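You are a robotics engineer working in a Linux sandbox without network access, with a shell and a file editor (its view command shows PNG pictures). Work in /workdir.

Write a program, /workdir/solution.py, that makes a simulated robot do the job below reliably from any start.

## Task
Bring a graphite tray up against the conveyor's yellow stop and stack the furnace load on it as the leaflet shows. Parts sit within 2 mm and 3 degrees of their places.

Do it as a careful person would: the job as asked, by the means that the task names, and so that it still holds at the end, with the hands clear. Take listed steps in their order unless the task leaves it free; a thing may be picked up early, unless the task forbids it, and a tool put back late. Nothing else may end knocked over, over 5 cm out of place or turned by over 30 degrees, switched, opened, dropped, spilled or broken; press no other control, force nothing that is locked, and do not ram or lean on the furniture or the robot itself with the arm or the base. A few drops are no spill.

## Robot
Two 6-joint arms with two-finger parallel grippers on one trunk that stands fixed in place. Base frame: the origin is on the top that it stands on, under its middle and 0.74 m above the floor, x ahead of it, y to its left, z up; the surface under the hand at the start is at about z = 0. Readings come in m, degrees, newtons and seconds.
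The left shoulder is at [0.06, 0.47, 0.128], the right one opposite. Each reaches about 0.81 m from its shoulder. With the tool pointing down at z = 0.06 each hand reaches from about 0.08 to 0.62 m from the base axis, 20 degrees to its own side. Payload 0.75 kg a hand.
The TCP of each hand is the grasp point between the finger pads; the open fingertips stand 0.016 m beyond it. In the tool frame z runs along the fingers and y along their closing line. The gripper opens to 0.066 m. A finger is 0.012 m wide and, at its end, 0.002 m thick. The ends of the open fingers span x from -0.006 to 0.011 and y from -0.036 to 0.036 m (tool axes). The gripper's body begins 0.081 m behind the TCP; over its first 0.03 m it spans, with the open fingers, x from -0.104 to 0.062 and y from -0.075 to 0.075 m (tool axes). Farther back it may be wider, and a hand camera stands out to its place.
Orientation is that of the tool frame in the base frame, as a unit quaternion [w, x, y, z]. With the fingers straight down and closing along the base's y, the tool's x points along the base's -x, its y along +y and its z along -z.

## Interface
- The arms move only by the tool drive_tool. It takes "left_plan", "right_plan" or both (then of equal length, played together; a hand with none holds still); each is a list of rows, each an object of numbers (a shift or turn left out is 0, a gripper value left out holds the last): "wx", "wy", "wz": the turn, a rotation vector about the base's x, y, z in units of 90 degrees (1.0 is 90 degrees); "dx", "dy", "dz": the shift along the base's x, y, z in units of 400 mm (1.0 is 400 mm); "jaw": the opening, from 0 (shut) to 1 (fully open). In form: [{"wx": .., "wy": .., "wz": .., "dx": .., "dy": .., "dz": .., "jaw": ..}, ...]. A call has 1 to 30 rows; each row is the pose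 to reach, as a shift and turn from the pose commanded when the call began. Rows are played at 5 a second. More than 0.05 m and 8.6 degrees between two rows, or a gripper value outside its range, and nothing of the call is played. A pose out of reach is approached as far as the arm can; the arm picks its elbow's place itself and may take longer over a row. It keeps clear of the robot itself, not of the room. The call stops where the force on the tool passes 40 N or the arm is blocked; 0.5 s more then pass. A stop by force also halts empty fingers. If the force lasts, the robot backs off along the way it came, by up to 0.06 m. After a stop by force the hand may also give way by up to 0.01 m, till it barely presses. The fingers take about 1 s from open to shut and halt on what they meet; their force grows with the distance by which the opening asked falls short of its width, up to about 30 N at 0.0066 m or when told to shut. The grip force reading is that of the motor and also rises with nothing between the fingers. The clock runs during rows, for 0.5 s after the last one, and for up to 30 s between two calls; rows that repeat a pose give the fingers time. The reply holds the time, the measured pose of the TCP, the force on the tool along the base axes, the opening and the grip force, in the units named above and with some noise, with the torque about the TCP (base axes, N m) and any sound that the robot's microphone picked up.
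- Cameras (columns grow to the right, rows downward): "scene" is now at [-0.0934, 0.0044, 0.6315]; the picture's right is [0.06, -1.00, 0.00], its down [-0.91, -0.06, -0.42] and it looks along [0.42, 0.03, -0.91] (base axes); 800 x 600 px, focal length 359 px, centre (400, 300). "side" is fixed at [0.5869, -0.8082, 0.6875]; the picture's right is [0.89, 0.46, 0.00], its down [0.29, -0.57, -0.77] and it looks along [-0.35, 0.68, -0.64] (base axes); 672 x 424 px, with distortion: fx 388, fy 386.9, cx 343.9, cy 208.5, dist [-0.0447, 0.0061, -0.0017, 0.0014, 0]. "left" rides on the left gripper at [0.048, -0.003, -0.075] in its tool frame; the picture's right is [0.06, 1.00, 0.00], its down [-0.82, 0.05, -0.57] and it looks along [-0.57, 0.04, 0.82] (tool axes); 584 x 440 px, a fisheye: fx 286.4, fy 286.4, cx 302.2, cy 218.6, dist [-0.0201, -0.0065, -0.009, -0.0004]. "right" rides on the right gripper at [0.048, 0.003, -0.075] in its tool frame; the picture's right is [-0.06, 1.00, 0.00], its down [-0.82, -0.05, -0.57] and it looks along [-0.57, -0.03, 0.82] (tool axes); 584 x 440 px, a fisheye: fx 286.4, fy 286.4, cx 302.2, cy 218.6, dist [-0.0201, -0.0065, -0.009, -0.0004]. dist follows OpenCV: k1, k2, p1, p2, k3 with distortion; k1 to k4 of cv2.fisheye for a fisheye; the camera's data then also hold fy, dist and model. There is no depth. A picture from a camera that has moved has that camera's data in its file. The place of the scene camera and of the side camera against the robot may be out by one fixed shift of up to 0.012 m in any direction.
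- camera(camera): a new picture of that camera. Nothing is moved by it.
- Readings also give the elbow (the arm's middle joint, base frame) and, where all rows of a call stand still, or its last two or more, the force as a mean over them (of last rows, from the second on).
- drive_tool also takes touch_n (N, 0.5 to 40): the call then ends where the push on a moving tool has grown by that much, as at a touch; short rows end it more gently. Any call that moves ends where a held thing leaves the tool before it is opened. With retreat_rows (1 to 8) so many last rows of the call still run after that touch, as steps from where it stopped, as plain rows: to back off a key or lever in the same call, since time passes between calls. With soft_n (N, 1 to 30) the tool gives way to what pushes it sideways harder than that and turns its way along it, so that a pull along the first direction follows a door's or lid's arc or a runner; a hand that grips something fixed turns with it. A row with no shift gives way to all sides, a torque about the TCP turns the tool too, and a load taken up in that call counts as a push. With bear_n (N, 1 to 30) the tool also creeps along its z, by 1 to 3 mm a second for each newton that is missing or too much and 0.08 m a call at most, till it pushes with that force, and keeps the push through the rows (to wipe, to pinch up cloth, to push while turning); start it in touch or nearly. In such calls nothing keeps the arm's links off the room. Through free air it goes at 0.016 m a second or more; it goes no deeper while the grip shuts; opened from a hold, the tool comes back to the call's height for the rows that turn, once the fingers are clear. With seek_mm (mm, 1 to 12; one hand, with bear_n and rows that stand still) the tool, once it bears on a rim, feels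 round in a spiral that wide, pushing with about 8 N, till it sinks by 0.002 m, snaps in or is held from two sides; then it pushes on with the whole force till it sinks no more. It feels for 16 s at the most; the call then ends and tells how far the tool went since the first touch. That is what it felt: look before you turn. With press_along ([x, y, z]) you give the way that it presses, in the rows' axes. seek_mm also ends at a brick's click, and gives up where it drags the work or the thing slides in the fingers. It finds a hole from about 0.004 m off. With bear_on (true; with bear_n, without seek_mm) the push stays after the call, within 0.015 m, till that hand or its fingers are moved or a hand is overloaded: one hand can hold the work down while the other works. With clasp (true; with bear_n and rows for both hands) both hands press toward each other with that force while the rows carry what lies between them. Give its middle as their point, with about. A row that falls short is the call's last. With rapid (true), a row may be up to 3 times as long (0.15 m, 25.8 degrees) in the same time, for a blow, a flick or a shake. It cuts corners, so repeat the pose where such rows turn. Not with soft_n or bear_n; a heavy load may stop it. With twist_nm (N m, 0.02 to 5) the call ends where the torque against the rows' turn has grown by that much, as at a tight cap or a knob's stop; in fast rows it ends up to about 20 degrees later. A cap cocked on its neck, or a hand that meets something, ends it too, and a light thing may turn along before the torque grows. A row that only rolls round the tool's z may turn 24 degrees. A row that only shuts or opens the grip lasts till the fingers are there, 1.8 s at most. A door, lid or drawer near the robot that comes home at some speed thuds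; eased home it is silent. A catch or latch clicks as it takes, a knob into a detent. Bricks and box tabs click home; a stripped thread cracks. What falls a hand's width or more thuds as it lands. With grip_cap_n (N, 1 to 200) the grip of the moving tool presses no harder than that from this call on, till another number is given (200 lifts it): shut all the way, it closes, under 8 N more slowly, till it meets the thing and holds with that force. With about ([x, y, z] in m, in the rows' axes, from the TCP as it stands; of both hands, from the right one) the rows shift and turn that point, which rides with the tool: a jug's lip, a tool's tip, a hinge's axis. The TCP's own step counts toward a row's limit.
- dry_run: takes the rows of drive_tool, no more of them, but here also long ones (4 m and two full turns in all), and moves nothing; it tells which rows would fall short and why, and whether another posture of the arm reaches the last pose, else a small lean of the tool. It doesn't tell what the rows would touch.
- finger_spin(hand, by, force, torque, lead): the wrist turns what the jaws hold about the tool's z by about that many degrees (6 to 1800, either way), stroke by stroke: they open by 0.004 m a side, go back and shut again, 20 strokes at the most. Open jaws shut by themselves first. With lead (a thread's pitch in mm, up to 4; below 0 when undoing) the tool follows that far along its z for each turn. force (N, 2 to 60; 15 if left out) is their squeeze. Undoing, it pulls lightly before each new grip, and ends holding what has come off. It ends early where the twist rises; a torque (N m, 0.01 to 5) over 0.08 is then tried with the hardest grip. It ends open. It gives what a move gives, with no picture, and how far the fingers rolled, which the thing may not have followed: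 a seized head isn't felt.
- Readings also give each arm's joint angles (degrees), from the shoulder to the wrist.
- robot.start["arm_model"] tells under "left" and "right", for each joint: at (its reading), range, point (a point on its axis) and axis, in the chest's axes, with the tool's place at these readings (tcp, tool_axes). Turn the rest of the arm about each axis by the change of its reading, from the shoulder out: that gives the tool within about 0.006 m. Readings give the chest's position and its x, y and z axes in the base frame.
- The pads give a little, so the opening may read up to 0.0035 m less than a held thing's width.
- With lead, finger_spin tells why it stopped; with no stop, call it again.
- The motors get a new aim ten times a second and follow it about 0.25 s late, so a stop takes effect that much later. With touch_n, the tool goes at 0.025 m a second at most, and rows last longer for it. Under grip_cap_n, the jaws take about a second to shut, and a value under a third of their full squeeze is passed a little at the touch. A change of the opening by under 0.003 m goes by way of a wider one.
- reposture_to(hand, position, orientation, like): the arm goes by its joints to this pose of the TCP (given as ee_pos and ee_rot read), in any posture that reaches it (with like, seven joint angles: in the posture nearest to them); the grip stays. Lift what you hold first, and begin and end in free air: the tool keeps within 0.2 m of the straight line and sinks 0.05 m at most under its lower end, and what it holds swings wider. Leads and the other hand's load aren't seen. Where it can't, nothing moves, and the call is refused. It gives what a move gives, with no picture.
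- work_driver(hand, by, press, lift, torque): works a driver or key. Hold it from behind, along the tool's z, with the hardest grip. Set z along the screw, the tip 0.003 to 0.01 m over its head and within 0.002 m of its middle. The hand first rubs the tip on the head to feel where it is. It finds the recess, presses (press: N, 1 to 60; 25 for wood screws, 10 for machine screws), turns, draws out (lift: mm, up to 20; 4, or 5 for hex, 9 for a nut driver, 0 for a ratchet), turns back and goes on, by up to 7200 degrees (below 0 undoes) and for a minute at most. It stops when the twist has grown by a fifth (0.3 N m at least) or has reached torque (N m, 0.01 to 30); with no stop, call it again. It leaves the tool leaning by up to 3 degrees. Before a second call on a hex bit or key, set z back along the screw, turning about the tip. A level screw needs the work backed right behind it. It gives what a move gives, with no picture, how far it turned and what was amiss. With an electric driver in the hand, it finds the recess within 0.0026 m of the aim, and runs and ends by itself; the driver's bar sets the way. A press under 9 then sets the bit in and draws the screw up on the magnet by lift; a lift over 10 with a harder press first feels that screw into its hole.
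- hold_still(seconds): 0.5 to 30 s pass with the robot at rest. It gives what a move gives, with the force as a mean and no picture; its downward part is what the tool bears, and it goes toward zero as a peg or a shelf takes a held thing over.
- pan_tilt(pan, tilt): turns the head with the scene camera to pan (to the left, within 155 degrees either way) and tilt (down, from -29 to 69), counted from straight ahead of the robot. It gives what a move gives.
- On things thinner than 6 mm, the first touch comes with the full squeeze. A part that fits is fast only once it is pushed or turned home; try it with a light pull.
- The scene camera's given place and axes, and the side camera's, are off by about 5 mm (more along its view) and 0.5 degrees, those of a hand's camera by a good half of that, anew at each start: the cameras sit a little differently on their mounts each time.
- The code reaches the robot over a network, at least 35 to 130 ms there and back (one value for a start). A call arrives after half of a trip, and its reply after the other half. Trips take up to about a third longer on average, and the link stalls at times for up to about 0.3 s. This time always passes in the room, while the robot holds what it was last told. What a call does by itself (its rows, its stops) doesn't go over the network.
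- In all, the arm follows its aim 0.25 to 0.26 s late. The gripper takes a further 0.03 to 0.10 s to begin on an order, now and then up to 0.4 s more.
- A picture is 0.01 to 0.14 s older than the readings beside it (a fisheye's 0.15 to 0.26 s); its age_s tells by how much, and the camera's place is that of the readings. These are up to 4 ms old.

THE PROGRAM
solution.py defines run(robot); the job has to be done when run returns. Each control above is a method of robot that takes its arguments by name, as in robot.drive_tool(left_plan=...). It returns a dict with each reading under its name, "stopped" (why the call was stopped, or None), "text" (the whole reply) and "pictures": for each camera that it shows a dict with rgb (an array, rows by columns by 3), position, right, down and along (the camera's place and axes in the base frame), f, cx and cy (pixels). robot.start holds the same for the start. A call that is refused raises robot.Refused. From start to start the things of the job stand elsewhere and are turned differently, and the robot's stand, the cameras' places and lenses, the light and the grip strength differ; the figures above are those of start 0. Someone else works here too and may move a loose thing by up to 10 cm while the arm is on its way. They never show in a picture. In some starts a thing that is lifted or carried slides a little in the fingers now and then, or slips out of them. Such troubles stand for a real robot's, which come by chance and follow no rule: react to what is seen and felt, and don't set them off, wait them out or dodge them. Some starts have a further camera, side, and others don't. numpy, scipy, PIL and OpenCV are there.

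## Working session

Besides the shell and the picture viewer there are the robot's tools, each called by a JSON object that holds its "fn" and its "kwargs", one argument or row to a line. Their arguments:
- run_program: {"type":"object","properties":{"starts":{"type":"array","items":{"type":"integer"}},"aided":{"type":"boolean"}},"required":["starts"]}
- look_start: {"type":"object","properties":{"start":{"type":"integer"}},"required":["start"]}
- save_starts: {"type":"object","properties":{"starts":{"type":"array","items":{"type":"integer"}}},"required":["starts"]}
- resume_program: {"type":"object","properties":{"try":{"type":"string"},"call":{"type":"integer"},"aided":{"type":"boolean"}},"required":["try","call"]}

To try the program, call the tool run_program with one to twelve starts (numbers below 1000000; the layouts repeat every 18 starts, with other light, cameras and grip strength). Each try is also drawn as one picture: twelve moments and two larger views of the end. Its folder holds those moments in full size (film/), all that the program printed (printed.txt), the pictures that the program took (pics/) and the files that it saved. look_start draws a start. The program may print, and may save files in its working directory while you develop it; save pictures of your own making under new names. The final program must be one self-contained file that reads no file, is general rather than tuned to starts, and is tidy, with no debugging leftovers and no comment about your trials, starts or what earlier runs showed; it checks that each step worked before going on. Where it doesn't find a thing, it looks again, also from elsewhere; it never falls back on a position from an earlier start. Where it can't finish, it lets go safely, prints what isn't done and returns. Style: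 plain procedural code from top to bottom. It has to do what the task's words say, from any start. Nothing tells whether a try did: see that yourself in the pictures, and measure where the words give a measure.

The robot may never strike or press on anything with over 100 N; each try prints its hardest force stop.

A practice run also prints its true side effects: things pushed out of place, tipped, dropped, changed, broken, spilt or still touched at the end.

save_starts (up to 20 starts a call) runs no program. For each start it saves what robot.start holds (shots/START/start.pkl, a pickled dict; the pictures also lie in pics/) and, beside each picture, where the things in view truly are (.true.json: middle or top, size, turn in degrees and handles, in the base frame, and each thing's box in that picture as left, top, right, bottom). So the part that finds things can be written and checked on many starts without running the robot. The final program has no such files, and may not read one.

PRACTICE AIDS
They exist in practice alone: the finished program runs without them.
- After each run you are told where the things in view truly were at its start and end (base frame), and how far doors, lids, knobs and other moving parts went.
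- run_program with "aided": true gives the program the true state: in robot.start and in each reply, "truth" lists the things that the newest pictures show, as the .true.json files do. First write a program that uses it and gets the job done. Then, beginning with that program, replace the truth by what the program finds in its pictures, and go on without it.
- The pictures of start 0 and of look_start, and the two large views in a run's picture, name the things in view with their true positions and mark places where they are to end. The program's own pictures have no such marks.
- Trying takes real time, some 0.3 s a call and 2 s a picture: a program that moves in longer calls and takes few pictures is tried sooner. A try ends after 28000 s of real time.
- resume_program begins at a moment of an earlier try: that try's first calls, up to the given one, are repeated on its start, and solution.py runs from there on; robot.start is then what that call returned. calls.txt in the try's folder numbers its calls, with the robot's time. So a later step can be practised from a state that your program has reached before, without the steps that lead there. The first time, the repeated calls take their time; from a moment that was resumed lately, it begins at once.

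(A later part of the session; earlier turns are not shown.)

```bash
cd /workdir; ls; wc -l src/*.py; cat src/a_base.py
```

```text
__pycache__
build.sh
dbg.py
devlib.py
ed.py
exp1.py
exp2.py
frozen
geo.py
hooks.py
kin.py
main.py
mk.sh
mont.py
pics
replay.py
runs
shots
solution.py
src
start0
tmp
vis.py
  327 src/a_base.py
  262 src/b_arm.py
  517 src/c_see.py
  301 src/d_job.py
 1407 total
"""Brings a graphite tray up against the conveyor's stop and stacks the furnace load on it.

The load, as the leaflet shows it: six rings in the tray's pockets, four posts in its corner
seats, the second tray on the posts, and six bushes in that tray's pockets.

Both arms are calibrated against the conveyor from their own pictures. Things are located by
fitting models of their edges to those pictures, and every grip and path is checked against a
model of the room. Lengths are in metres and angles in radians; a pose is a 4 x 4 matrix.
"""
from itertools import product
from types import SimpleNamespace as Record

import cv2
import numpy as np
from numpy.linalg import inv, norm
from scipy.spatial import ConvexHull
from scipy.spatial.transform import Rotation

MM = 0.001
DEG = np.pi / 180

# The conveyor. Origin: on the table under the middle of the stop's inner face; y along the belt.
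BELT_TOP, BELT_END = 46 * MM, 637 * MM
RAIL_IN, RAIL_OUT, RAIL_TOP, RAIL_START = 88.7 * MM, 105.8 * MM, 55.3 * MM, -29.4 * MM
STOP_HALF, STOP_BACK, STOP_TOP = 88.1 * MM, -23.7 * MM, 67.4 * MM

# A tray. Origin: the middle of its top face; y along its length.
TRAY_X, TRAY_Y, TRAY_THICK = 85 * MM, 122.5 * MM, 7 * MM
HANDLE_X, HANDLE_Y, HANDLE_TOP = 6.6 * MM, 34.5 * MM, 19.2 * MM
POCKETS = [(x * MM, y * MM) for y in (58, 0, -58) for x in (48, -48)]
SEATS = [(x * MM, y * MM) for y in (104, -104) for x in (66, -66)]
POCKET_RADIUS, SEAT_RADIUS, HOLE_RADIUS, RECESS = 15.75 * MM, 10.6 * MM, 5.7 * MM, 2.6 * MM

# The parts. Origin: the middle of the bottom face. Steps are (radius, bottom, top); `tips` is
# the height of the fingertips in a grip, and `width` the size that they grip.
SHAPES = {
    "ring": Record(steps=MM * np.array([(15, 0, 14)]), bore=9 * MM, tips=6 * MM, width=30 * MM, count=6),
    "post": Record(steps=MM * np.array([(10, 0, 33), (5, 33, 36)]), bore=0, tips=19 * MM, width=20 * MM, count=4),
    "bush": Record(steps=MM * np.array([(15, 0, 4), (10, 4, 22)]), bore=6 * MM, tips=10 * MM, width=20 * MM, count=6),
}
TALLEST_PART = 41 * MM

# The leaflet, a card that leans back. Origin: the middle of its bottom edge; y along that edge.
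CARD_HALF, CARD_TOP, CARD_LEAN = 210 * MM, 262 * MM, 0.55

# The hand and the arm. Joints: swing, shoulder, elbow, forearm roll, wrist pitch, tool roll.
FULL_OPENING, TIP_X, TIP_Z = 66 * MM, 2 * MM, 16 * MM
JOINT_AXES = (2, 1, 1, 0, 1, 0)
JOINT_LOW = DEG * np.array([-150, -178, 18, -120, 15, -168])
JOINT_HIGH = DEG * np.array([150, -11, 163, 120, 121, 168])
JOINT_SLACK = DEG * np.array([0.2, 0.55, 0.35, 0.15, 0.2, 0.15])
JOINT_LEAD = DEG * np.array([1.0, 1.4, 1.8, 1.5, 1.8, 1.5])
TILTS = DEG * np.arange(-20, 31, 5)
HOVER = 50 * MM

# The bench stands in a corner: no part of an arm goes farther ahead or to the left than this.
LIMIT_AHEAD, LIMIT_LEFT = 0.72, 0.585

GREY, YELLOW, GREEN, BLUE, UNSEEN = range(5)


class Setback(Exception):
    """A step that did not work out."""


# ---------------------------------------------------------------- poses and solids

def frame(position=(0, 0, 0), turn=(0, 0, 0)):
    """The pose (or poses) with this position and rotation vector."""
    position, turn = np.broadcast_arrays(np.asarray(position, float), np.asarray(turn, float))
    pose = np.zeros(position.shape[:-1] + (4, 4))
    pose[..., :3, :3] = Rotation.from_rotvec(turn.reshape(-1, 3).copy()).as_matrix().reshape(turn.shape + (3,))
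    pose[..., :3, 3] = position
    pose[..., 3, 3] = 1
    return pose


def twist(six):
    return frame(six[..., :3], six[..., 3:])


def planar(three):
    return twist(three @ np.eye(6)[[0, 1, 5]])


def spin(axis, angle):
    return frame(turn=np.multiply.outer(angle, np.eye(3)[axis]))


def turn_of(pose):
    return Rotation.from_matrix(pose[..., :3, :3]).as_rotvec()


def lean_of(pose):
    return np.arccos(np.clip(pose[2, 2], -1, 1))


def carry(pose, points):
    """The points, given in the pose's own frame, in its parent frame."""
    points = np.asarray(points, float)
    if points.ndim == 1:
        return pose[..., :3, :3] @ points + pose[..., :3, 3]
    return points @ np.swapaxes(pose[..., :3, :3], -1, -2) + pose[..., None, :3, 3]


def raised(pose, height):
    return frame((0, 0, height)) @ pose


def box(x0, x1, y0, y1, z0, z1):
    """A solid is a list of planes, each with its outward normal."""
    return np.array([[-1, 0, 0, x0], [1, 0, 0, -x1], [0, -1, 0, y0], [0, 1, 0, -y1], [0, 0, -1, z0], [0, 0, 1, -z1]], float)


def drum(radius, z0, z1, sides=12):
    a = np.arange(sides) * 2 * np.pi / sides
    return np.vstack([np.c_[np.cos(a), np.sin(a), 0 * a, 0 * a - radius], [0, 0, -1, z0], [0, 0, 1, -z1]])


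def hull(points):
    return np.unique(np.round(ConvexHull(points).equations, 7), axis=0)


def placed(pose, solids):
    back = inv(pose)
    return [solid @ back for solid in solids]


def distance(points, solids):
    """A lower bound on each point's distance from the nearest solid; negative inside."""
    flat = np.asarray(points, np.float32).reshape(-1, 3).T
    least = np.full(flat.shape[1], 1, np.float32)
    for solid in solids:
        solid = solid.astype(np.float32)
        least = np.minimum(least, (solid[:, :3] @ flat + solid[:, 3:]).max(0))
    return least.reshape(np.shape(points)[:-1])


def cast(eye, rays, solids, grow=0.0):
    """For each ray from the eye: how many of its lengths to the first solid, and which that is."""
    depth, which = np.full(len(rays), np.inf), np.full(len(rays), -1)
    for index, solid in enumerate(solids):
        height = (solid[:, :3] @ eye + solid[:, 3] - grow)[:, None]
        rate = solid[:, :3] @ rays.T + 1e-15
        meets = -height / rate
        enter = np.where(rate < 0, meets, 0).max(0)
        first = (enter < np.where(rate > 0, meets, np.inf).min(0)) & (enter < depth)
        depth[first], which[first] = enter[first], index
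    return depth, which


def hidden(eye, points, solids, grow=0.0):
    return cast(eye, points - eye, solids, grow)[0] < 1


def grid(*axes):
    return np.stack(np.meshgrid(*axes, indexing="ij"), -1).reshape(-1, len(axes)).astype(float)


def hoop(radius, z, count):
    a = np.arange(count) * 2 * np.pi / count
    return np.c_[radius * np.cos(a), radius * np.sin(a), 0 * a + z]


# ---------------------------------------------------------------- models of the things

def line(a, b, count):
    """An edge is a list of short pieces: start, end, whether it is a dark line, and its weight."""
    points = np.linspace(a, b, count + 1)
    return np.c_[points[:-1], points[1:], np.zeros(count), np.ones(count)]


def circle(centre, radius, count=40, dark=False):
    points = hoop(radius / np.cos(np.pi / count), 0, count) + centre
    return np.c_[points, np.roll(points, -1, 0), np.full(count, dark), np.ones(count)]


def rectangle(x0, x1, y0, y1, z, counts):
    corners = [(x0, y0, z), (x1, y0, z), (x1, y1, z), (x0, y1, z)]
    return np.vstack([line(corners[i], corners[(i + 1) % 4], counts[i % 2]) for i in range(4)])


def middles(edges):
    return (edges[:, :3] + edges[:, 3:6]) / 2


def weighted(edges, weight):
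    return np.c_[edges[:, :7], edges[:, 7] * weight]


def facing(edges, eye):
    """For an anticlockwise outline: the sine of the angle at which its outer wall is seen."""
    outward, view = np.cross(edges[:, 3:6] - edges[:, :3], (0, 0, 1)), eye - middles(edges)
    return (outward * view).sum(1) / norm(outward, axis=1) / norm(view, axis=1)


def wall_angle(edges, eye, height):
    """The angle that the outer wall of this height takes up at the eye."""
    return facing(edges, eye) * height / norm(eye - middles(edges), axis=1)


def conveyor_edges(eye):
    foot = line((TRAY_X, 0, BELT_TOP), (-TRAY_X, 0, BELT_TOP), 50)
    return np.vstack([rectangle(-RAIL_OUT, -RAIL_IN, RAIL_START, BELT_END, RAIL_TOP, (4, 150)),
                      rectangle(RAIL_IN, RAIL_OUT, RAIL_START, BELT_END, RAIL_TOP, (4, 150)),
                      rectangle(-STOP_HALF, STOP_HALF, STOP_BACK, 0, STOP_TOP, (50, 6)),
                      weighted(foot, facing(foot, eye) > 0.05)])


def conveyor_solids():
    """The stop, the two rails, the belt and the motor."""
    return [box(-STOP_HALF, STOP_HALF, STOP_BACK, 0, 0, STOP_TOP),
            box(-RAIL_OUT, -RAIL_IN, RAIL_START, BELT_END, 0, RAIL_TOP),
            box(RAIL_IN, RAIL_OUT, RAIL_START, BELT_END, 0, RAIL_TOP),
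            box(-RAIL_IN, RAIL_IN, 0, BELT_END, 0, BELT_TOP),
            box(RAIL_OUT, 0.16, 0.45, BELT_END, 0, 0.06)]


def tray_edges(eye):
    """A wall too thin to be resolved shows as one dark line, a thicker one as two edges."""
    thin, edges = 0.6 * DEG, []
    for (x, y), radius in [(xy, POCKET_RADIUS) for xy in POCKETS] + [(xy, SEAT_RADIUS) for xy in SEATS]:
        middle = circle((x, y, -RECESS / 2), radius, dark=True)
        wall = -wall_angle(middle, eye, RECESS) / thin
        edges += [weighted(middle, (wall > 0.1) & (wall < 1)),
                  weighted(circle((x, y, 0), radius), (wall >= 1) + 0.3 * (wall < -0.1)),
                  weighted(circle((x, y, -RECESS), radius), wall >= 1)]
    for x, y in SEATS:
        if norm(eye[:2] - (x, y)) < eye[2]:
            top = circle((x, y, -RECESS), HOLE_RADIUS, 24)
            edges += [weighted(top, facing(top, eye) > 0.15),
                      weighted(circle((x, y, -TRAY_THICK), HOLE_RADIUS, 24), facing(top, eye) < -0.2)]
    for side in (-1, 1):
        top, foot = (line((side * 0.08, side * TRAY_Y, z), (-side * 0.08, side * TRAY_Y, z), 50) for z in (0, -TRAY_THICK))
        wall = wall_angle(top, eye, TRAY_THICK) / thin
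        edges += [weighted(top, (wall < 0) | (wall > 1)), weighted(foot, wall > 1)]
    top, foot = (rectangle(-HANDLE_X, HANDLE_X, -HANDLE_Y, HANDLE_Y, z, (4, 20)) for z in (HANDLE_TOP, 0))
    seen = facing(top, eye)
    return np.vstack(edges + [weighted(top, (seen > 0.1) + 0.3 * (seen < 0)), weighted(foot, seen > 0.1)])


def tray_solids():
    return [box(-TRAY_X, TRAY_X, -TRAY_Y, TRAY_Y, -TRAY_THICK, -RECESS),
            box(-HANDLE_X, HANDLE_X, -HANDLE_Y, HANDLE_Y, 0, HANDLE_TOP)]


def part_edges(kind, eye):
    shape, edges = SHAPES[kind], []
    for radius, bottom, top in shape.steps:
        edges += [circle((0, 0, z), radius, int(radius / 0.35 / MM)) for z in (bottom, top)]
        if norm(eye[:2]) > radius:
            for side in (-1, 1):
                a = np.arctan2(eye[1], eye[0]) + side * np.arccos(radius / norm(eye[:2]))
                x, y = radius * np.cos(a), radius * np.sin(a)
                edges.append(line((x, y, bottom), (x, y, top), int((top - bottom) / 2 / MM)))
    if shape.bore:
        edges.append(circle((0, 0, shape.steps[-1, 2]), shape.bore, int(shape.bore / 0.35 / MM)))
    edges = np.vstack(edges)
    return edges[~hidden(eye, middles(edges), [drum(*step, 32) for step in shape.steps], -0.15 * MM)]


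def part_solids(kind):
    pin = [drum(3 * MM, 0, TALLEST_PART, 6)] if kind == "post" else []
    return [drum(*step) for step in SHAPES[kind].steps] + pin


def card_solid():
    card = hull([(x, y, z) for x, z in ((0, 0), (CARD_LEAN * CARD_TOP, CARD_TOP), (0.2, 0)) for y in (-CARD_HALF, CARD_HALF)])
    return card - (0, 0, 0, 5 * MM)


def finger_corners(opening, side, back):
    """The four corners of a finger's section, this far back from its tip."""
    front, rear = 5.8 * MM + 0.19 * back, -2.4 * MM - 0.36 * back
    inner, outer = opening / 2 + 0.1 * back, opening / 2 + 2 * MM + 0.43 * back
    return np.array([(x, side * y, TIP_Z - back) for x in (front, rear) for y in (inner, outer)])


def knuckle_corners(opening, side):
    outline = ((-28, -55), (-24, -40), (18, -38), (25, -41), (28, -49), (25, -57), (17, -80), (-20, -85))
    return np.array([(x * MM, side * (opening / 2 + y * MM), z * MM) for x, z in outline for y in (6, 28)])


def finger_edges(opening):
    edges = []
    for side in (-1, 1):
        tip, root = finger_corners(opening, side, 0), finger_corners(opening, side, 25 * MM)
        edges += [line(tip[0], tip[2], 8), line(tip[1], root[1], 16), line(tip[2], root[2], 16)]
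    return np.vstack(edges)


def finger_solids(opening):
    fingers = [np.vstack([finger_corners(opening, side, back) for back in (0, 56 * MM)]) for side in (-1, 1)]
    knuckles = [knuckle_corners(opening, side) for side in (-1, 1)]
    return [hull(points) for points in fingers + knuckles] + [box(-0.104, 0.02, -0.075, 0.075, -0.12, -0.075)]


def hand_points(opening):
    """Points all over the fingers, the camera, the gripper's body and the wrist."""
    fingers = [finger_corners(opening, side, back) for side in (-1, 1) for back in np.arange(0, 56, 5) * MM]
    knuckles = [knuckle_corners(opening, side) for side in (-1, 1)]
    camera = grid((0.033, 0.064), (-0.016, 0.016), (-0.09, -0.062))
    under = grid(np.linspace(-0.104, 0.062, 11), np.linspace(-0.075, 0.075, 10), [-0.081])
    upper = grid((-0.11, -0.02, 0.062), (-0.075, 0, 0.075), [-0.14])
    return np.vstack(fingers + knuckles + [camera, under, upper, hoop(0.05, -0.19, 8), hoop(0.05, -0.24, 8)])


def thing_points(kind):
    if kind == "tray":
        return middles(rectangle(-TRAY_X, TRAY_X, -TRAY_Y, TRAY_Y, -TRAY_THICK, (12, 16)))
    return np.vstack([hoop(radius, z, 12) for radius, bottom, top in SHAPES[kind].steps for z in (bottom, top)])


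def thing_solids(thing):
    return placed(thing.pose, tray_solids() if thing.kind == "tray" else part_solids(thing.kind))


def room_solids(w):
    """What stands fixed: the conveyor, the leaflet, the walls, and the robot's own mast and feet."""
    return placed(w.conveyor, conveyor_solids()) + placed(w.card, [card_solid()]) + w.fixtures


def obstacles(w, but=None):
    things = [thing for thing in w.trays + w.parts if thing is not but and not thing.held]
    return room_solids(w) + [solid for thing in things for solid in thing_solids(thing)] + w.reserved
```

```bash
cd /workdir; cat src/b_arm.py
```

```text
# ---------------------------------------------------------------- the arms

def read_pose(reading, name):
    w, x, y, z = reading[name + "_ee_rot"]
    return frame(reading[name + "_ee_pos"], Rotation.from_quat([x, y, z, w]).as_rotvec())


def camera_pose(data):
    axes = Rotation.from_matrix(np.array([data["right"], data["down"], data["along"]], float).T)
    return frame(data["position"], axes.as_rotvec())


def new_arm(start, name, index):
    """`offsets`, `base` and `mount` are what calibration finds; `aim` is the pose last commanded."""
    model = start["arm_model"][name]
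    shoulder, elbow, wrist, tcp = np.array([model["point"][i] for i in (1, 3, 5)] + [model["tcp"]])
    arm = Record(name=name, index=index, shoulder=shoulder + start["chest position"],
                 links=(0, norm(elbow - shoulder), norm(wrist - elbow), 0, norm(tcp - wrist), 0),
                 offsets=np.zeros(6), base=np.eye(4), slack=np.zeros(6), bias=np.zeros(6),
                 aim=read_pose(start, name), adrift=True, parked=False, holds=None, grip=None)
    arm.mount = inv(arm.aim) @ camera_pose(start["pictures"][name])
    take_reading(arm, start)
    return arm


def chain(arm, joints):
    """The frames of the six joints and of the tool, on the arm as it is drawn."""
    pose, frames = frame(arm.shoulder), []
    for i, axis in enumerate(JOINT_AXES):
        frames.append(pose @ spin(axis, joints[..., i]))
        pose = frames[-1] @ frame((arm.links[i], 0, 0))
    return frames + [pose @ spin(1, 90 * DEG)]


def unchain(arm, pose):
    """The joint angles for a pose of the drawn arm; the elbow comes out straight if it is too far."""
    _, upper, fore, _, hand, _ = arm.links
    x, y, z = np.moveaxis(carry(pose, (0, 0, -hand)) - arm.shoulder, -1, 0)
    bend = np.arccos(np.clip((x * x + y * y + z * z - upper ** 2 - fore ** 2) / (2 * upper * fore), -1, 1))
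    swing = np.arctan2(y, x)
    pitch = -np.arctan2(z, np.hypot(x, y)) - np.arctan2(fore * np.sin(bend), upper + fore * np.cos(bend))
    rest = spin(1, -pitch - bend) @ spin(2, -swing) @ pose @ spin(1, -90 * DEG)
    return np.stack([swing, pitch, bend, np.arctan2(rest[..., 1, 0], -rest[..., 2, 0]),
                     np.arccos(np.clip(rest[..., 0, 0], -1, 1)), np.arctan2(rest[..., 0, 1], rest[..., 0, 2])], -1)


def tool_at(arm, joints=None):
    """Where the tool truly is at these joint readings (by default the present ones)."""
    return arm.base @ chain(arm, (arm.joints if joints is None else joints) + arm.offsets)[-1]


def joints_for(arm, pose):
    return unchain(arm, inv(arm.base) @ pose) - arm.offsets


def elbow_clear(arm, joints):
    """Whether the back of the elbow, which sticks out behind a folded arm, stays off the wall."""
    corners = carry(chain(arm, joints)[1], grid([0.294], (-0.045, 0.045), [0.089]))
    return corners[..., 1].max(-1) < LIMIT_LEFT


def strain(arm, joints):
    """A cost for an awkward posture; infinite for one that the arm cannot take."""
    cost = np.maximum(0, 45 * DEG - joints[..., 2]) / (8 * DEG) + np.abs(joints[..., 5]) / (70 * DEG)
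    return np.where(((joints > JOINT_LOW) & (joints < JOINT_HIGH)).all(-1) & elbow_clear(arm, joints), cost, np.inf)


def pointing(heading, tilt, roll=0.0):
    """The tool pointing down with its camera behind it, tilted toward the heading and rolled."""
    return spin(2, heading) @ spin(1, np.pi - tilt) @ spin(0, roll)


def heading_to(arm, point):
    return np.arctan2(point[1] - arm.shoulder[1], point[0] - arm.shoulder[0])


def take_reading(arm, reading):
    arm.reading = reading
    arm.joints = unchain(arm, read_pose(reading, arm.name))
    arm.opening = reading[arm.name + "_grip_width"]
    if arm.holds:
        arm.holds.pose = tool_at(arm) @ arm.grip


def drive(w, arm, path, opening=None):
    """Plays rows of joint angles. Each joint is led by its friction's slack in the way that it turns."""
    commands, last = [], arm.joints if len(path) == 1 else path[0]
    for joints in path:
        arm.slack = np.where(np.abs(joints - last) > 1e-5, np.sign(joints - last) * JOINT_SLACK, arm.slack)
        commands.append(joints + arm.slack + arm.bias)
        last = joints
    command(w, arm, chain(arm, np.array(commands))[-1], opening)


def command(w, arm, poses, opening=None):
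    """Sends poses of the drawn arm, in calls that keep to the limits."""
    steps, last = [], arm.aim
    for pose in poses:
        shift, turn = pose[:3, 3] - last[:3, 3], turn_of(pose @ inv(last))
        count = int(max(norm(shift) / 0.048, norm(turn) / (8.3 * DEG))) + 1
        steps += [frame(last[:3, 3] + share * shift, share * turn) @ frame(turn=turn_of(last))
                  for share in np.arange(1, count + 1) / count]
        last = pose
    while steps:
        rows, start = [], arm.aim
        while steps and len(rows) < 30 and norm(turn_of(arm.aim @ inv(start))) < 160 * DEG:
            arm.aim = steps.pop(0)
            values = np.r_[(arm.aim[:3, 3] - start[:3, 3]) / 0.4, turn_of(arm.aim @ inv(start)) / (90 * DEG)]
            rows.append(dict(zip(("dx", "dy", "dz", "wx", "wy", "wz"), values.tolist())))
            if opening is not None:
                rows[-1]["jaw"] = float(min(1, opening / FULL_OPENING))
        take_reading(arm, w.robot.drive_tool(**{arm.name + "_plan": rows}))
        arm.parked = False
        if arm.reading["stopped"]:
            arm.aim, arm.adrift = read_pose(arm.reading, arm.name), True
            raise Setback(f"the {arm.name} arm was stopped ({arm.reading['stopped']})")


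def set_jaws(w, arm, opening):
    command(w, arm, [arm.aim], opening)


def relax(w, arm):
    """Takes the push off whatever the hand bears on, without moving it."""
    arm.slack = np.zeros(6)
    command(w, arm, chain(arm, (arm.joints + arm.bias)[None])[-1])


def take_up_aim(w, arm):
    """Commands an absolute pose in free air, so that later shifts start from a known one."""
    arm.aim = read_pose(arm.reading, arm.name)
    x, y, z, real = Rotation.from_matrix(arm.aim[:3, :3]).as_quat().tolist()
    try:
        take_reading(arm, w.robot.reposture_to(hand=arm.name, position=arm.aim[:3, 3].tolist(), orientation=[real, x, y, z],
                                               like=[float(a) for a in arm.reading[arm.name + "_joint angles"]]))
    except w.robot.Refused:
        pass
    arm.adrift = False


def eased(count):
    share = np.arange(count + 1) / count
    return (share - np.sin(2 * np.pi * share) / (4 * np.pi))[:, None]


def sweep(arm, start, goal):
    """Rows that turn all joints evenly from start to goal."""
    poses = tool_at(arm, np.linspace(start, goal, 6))
    length = norm(np.diff(poses[:, :3, 3], axis=0), axis=1).sum()
    turn = norm(turn_of(poses[1:] @ inv(poses[:-1])), axis=1).sum()
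    return start + eased(int(max(length / 0.026, turn / (5.3 * DEG))) + 2) * (goal - start)


def straight(arm, start, goal, stride=8 * MM):
    """Rows that take the tool along a straight line between two poses."""
    move = inv(start) @ goal
    share = eased(int(max(norm(move[:3, 3]) / stride, norm(turn_of(move)) / (4 * DEG))) + 2)
    return joints_for(arm, start @ frame(share * move[:3, 3], share * turn_of(move)))


def moving_points(arm, opening):
    held = [carry(arm.grip, thing_points(arm.holds.kind))] if arm.holds else []
    return np.vstack([hand_points(opening)] + held)


def clearance(poses, points, solids):
    return distance(carry(poses, points), solids).min(-1)


def loose_parts_layer():
    """Keeps the hands above the height at which parts may stand unseen."""
    return box(-1, 1, -1, 1, -1, TALLEST_PART)


def lifted_to(arm, joints, height, radius):
    """The joint angles with the tool at least this high and, if given, this far from the shoulder."""
    pose = tool_at(arm, joints)
    out = np.r_[pose[:2, 3] - arm.shoulder[:2], 0]
    shift = (0, 0, max(0, height - pose[2, 3])) + out * ((radius or norm(out)) / norm(out) - 1)
    return np.clip(joints_for(arm, frame(shift) @ pose), JOINT_LOW, JOINT_HIGH)


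def travel(w, arm, goal, opening=None):
    """Goes to these joint angles by the lowest way that keeps clear of everything."""
    if arm.adrift and tool_at(arm)[2, 3] > 0.1 and not arm.holds:
        take_up_aim(w, arm)
    points, solids = moving_points(arm, max(arm.opening, opening or 0)), obstacles(w) + [loose_parts_layer()]
    ends = tool_at(arm, np.array([arm.joints, goal]))
    room_at_ends = clearance(ends, points, solids)
    best, way = -np.inf, None
    for radius, height in product((None, 0.42, 0.32), (0, 0.085, 0.11, 0.135, 0.16, 0.2, 0.25)):
        stations = [arm.joints, lifted_to(arm, arm.joints, height, radius), lifted_to(arm, goal, height, radius), goal]
        path = np.vstack([sweep(arm, a, b)[1:] for a, b in zip(stations, stations[1:]) if np.abs(a - b).max() > 1e-4] + [goal])
        poses = tool_at(arm, np.vstack([path, (path[1:] + path[:-1]) / 2]))
        from_ends = norm(poses[:, None, :3, 3] - ends[:, :3, 3], axis=2)
        wanted = np.minimum(15 * MM, (room_at_ends - 2 * MM + 0.15 * from_ends).min(1))
        spare = (clearance(poses, points, solids) - wanted).min() - (not elbow_clear(arm, path).all())
        if spare > best:
            best, way = spare, path
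        if spare >= 0:
            break
    if best < -10 * MM:
        raise Setback(f"the {arm.name} arm has no clear way")
    drive(w, arm, np.vstack([arm.joints, way]), opening)


def park(w, arm):
    """Draws the arm back over its own side of the table."""
    spot = (arm.shoulder[0] + 0.28, arm.shoulder[1], 0.22)
    travel(w, arm, joints_for(arm, frame(spot) @ pointing(0.0, 0.0)), None if arm.holds else FULL_OPENING)
    arm.parked = True


def go(w, arm, goal, opening=None):
    """Travels once the other arm is out of the way."""
    other = w.arms[1 - arm.index]
    if not other.parked:
        park(w, other)
    travel(w, arm, goal, opening)


def lead_in(arm, goal, onward):
    """Joint offsets from which to come in, so that every joint is still turning as it arrives and
    stops where its friction always leaves it, while the tool hardly swerves. If the tool is to move
    on from there, each joint comes in the way that it will go on turning."""
    pose = tool_at(arm, goal)
    rates = (tool_at(arm, goal + 1e-4 * np.eye(6))[:, :3, 3] - pose[:3, 3]) / 1e-4
    natural = goal - joints_for(arm, frame(5 * MM * np.asarray(onward)) @ pose)
    leads = np.array(list(product((-1, 1), [0], *[(-1, 1)] * 4))) * JOINT_LEAD
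    leads[:, 1] = np.clip((14 * MM - leads @ rates[:, 2]) / rates[1, 2], -3.5 * DEG, -JOINT_LEAD[1])
    shift = leads @ rates
    swerve = norm(shift[:, :2], axis=1) / np.maximum(shift[:, 2], 1e-4)
    against = (np.sign(leads) != np.sign(natural)) @ np.abs(natural) / (0.5 * DEG)
    return leads[np.argmin(swerve + against)], rates[1]


def settle(w, arm, goal, tolerance, tries, onward=(0, 0, 0)):
    """Brings the arm to these joint angles from just above, and learns its bias from each miss."""
    lead, fall = lead_in(arm, goal, onward)
    shares = np.array([1, 1, 0.7, 0.45, 0.27, 0.14, 0.06, 0.02, 0, 0])[:, None]
    for _ in range(tries):
        drive(w, arm, np.vstack([arm.joints, goal + shares * lead]))
        miss = tool_at(arm)[:3, 3] - tool_at(arm, goal)[:3, 3]
        aside = norm(miss - fall * miss[2] / fall[2])
        arm.bias += (goal - arm.joints) * (0.9 if aside > 1.2 * MM or abs(miss[2]) > 4 * MM else 0.5)
        if aside < tolerance and abs(miss[2]) < 3 * MM:
            return True
    return False


def dipped(arm, joints, depth):
    """The joint angles with the tool lowered by the shoulder alone."""
    return joints + np.eye(6)[1] * depth / norm(tool_at(arm, joints)[:2, 3] - arm.shoulder[:2])


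def dip(w, arm, depth):
    """Lowers the hand by the shoulder alone, so that the other joints stay where they are."""
    start = unchain(arm, arm.aim)
    path = start + eased(int(abs(depth) / (3 * MM)) + 2)[1:] * (dipped(arm, start, depth) - start)
    command(w, arm, chain(arm, np.vstack([path, path[-1]]))[-1])
```

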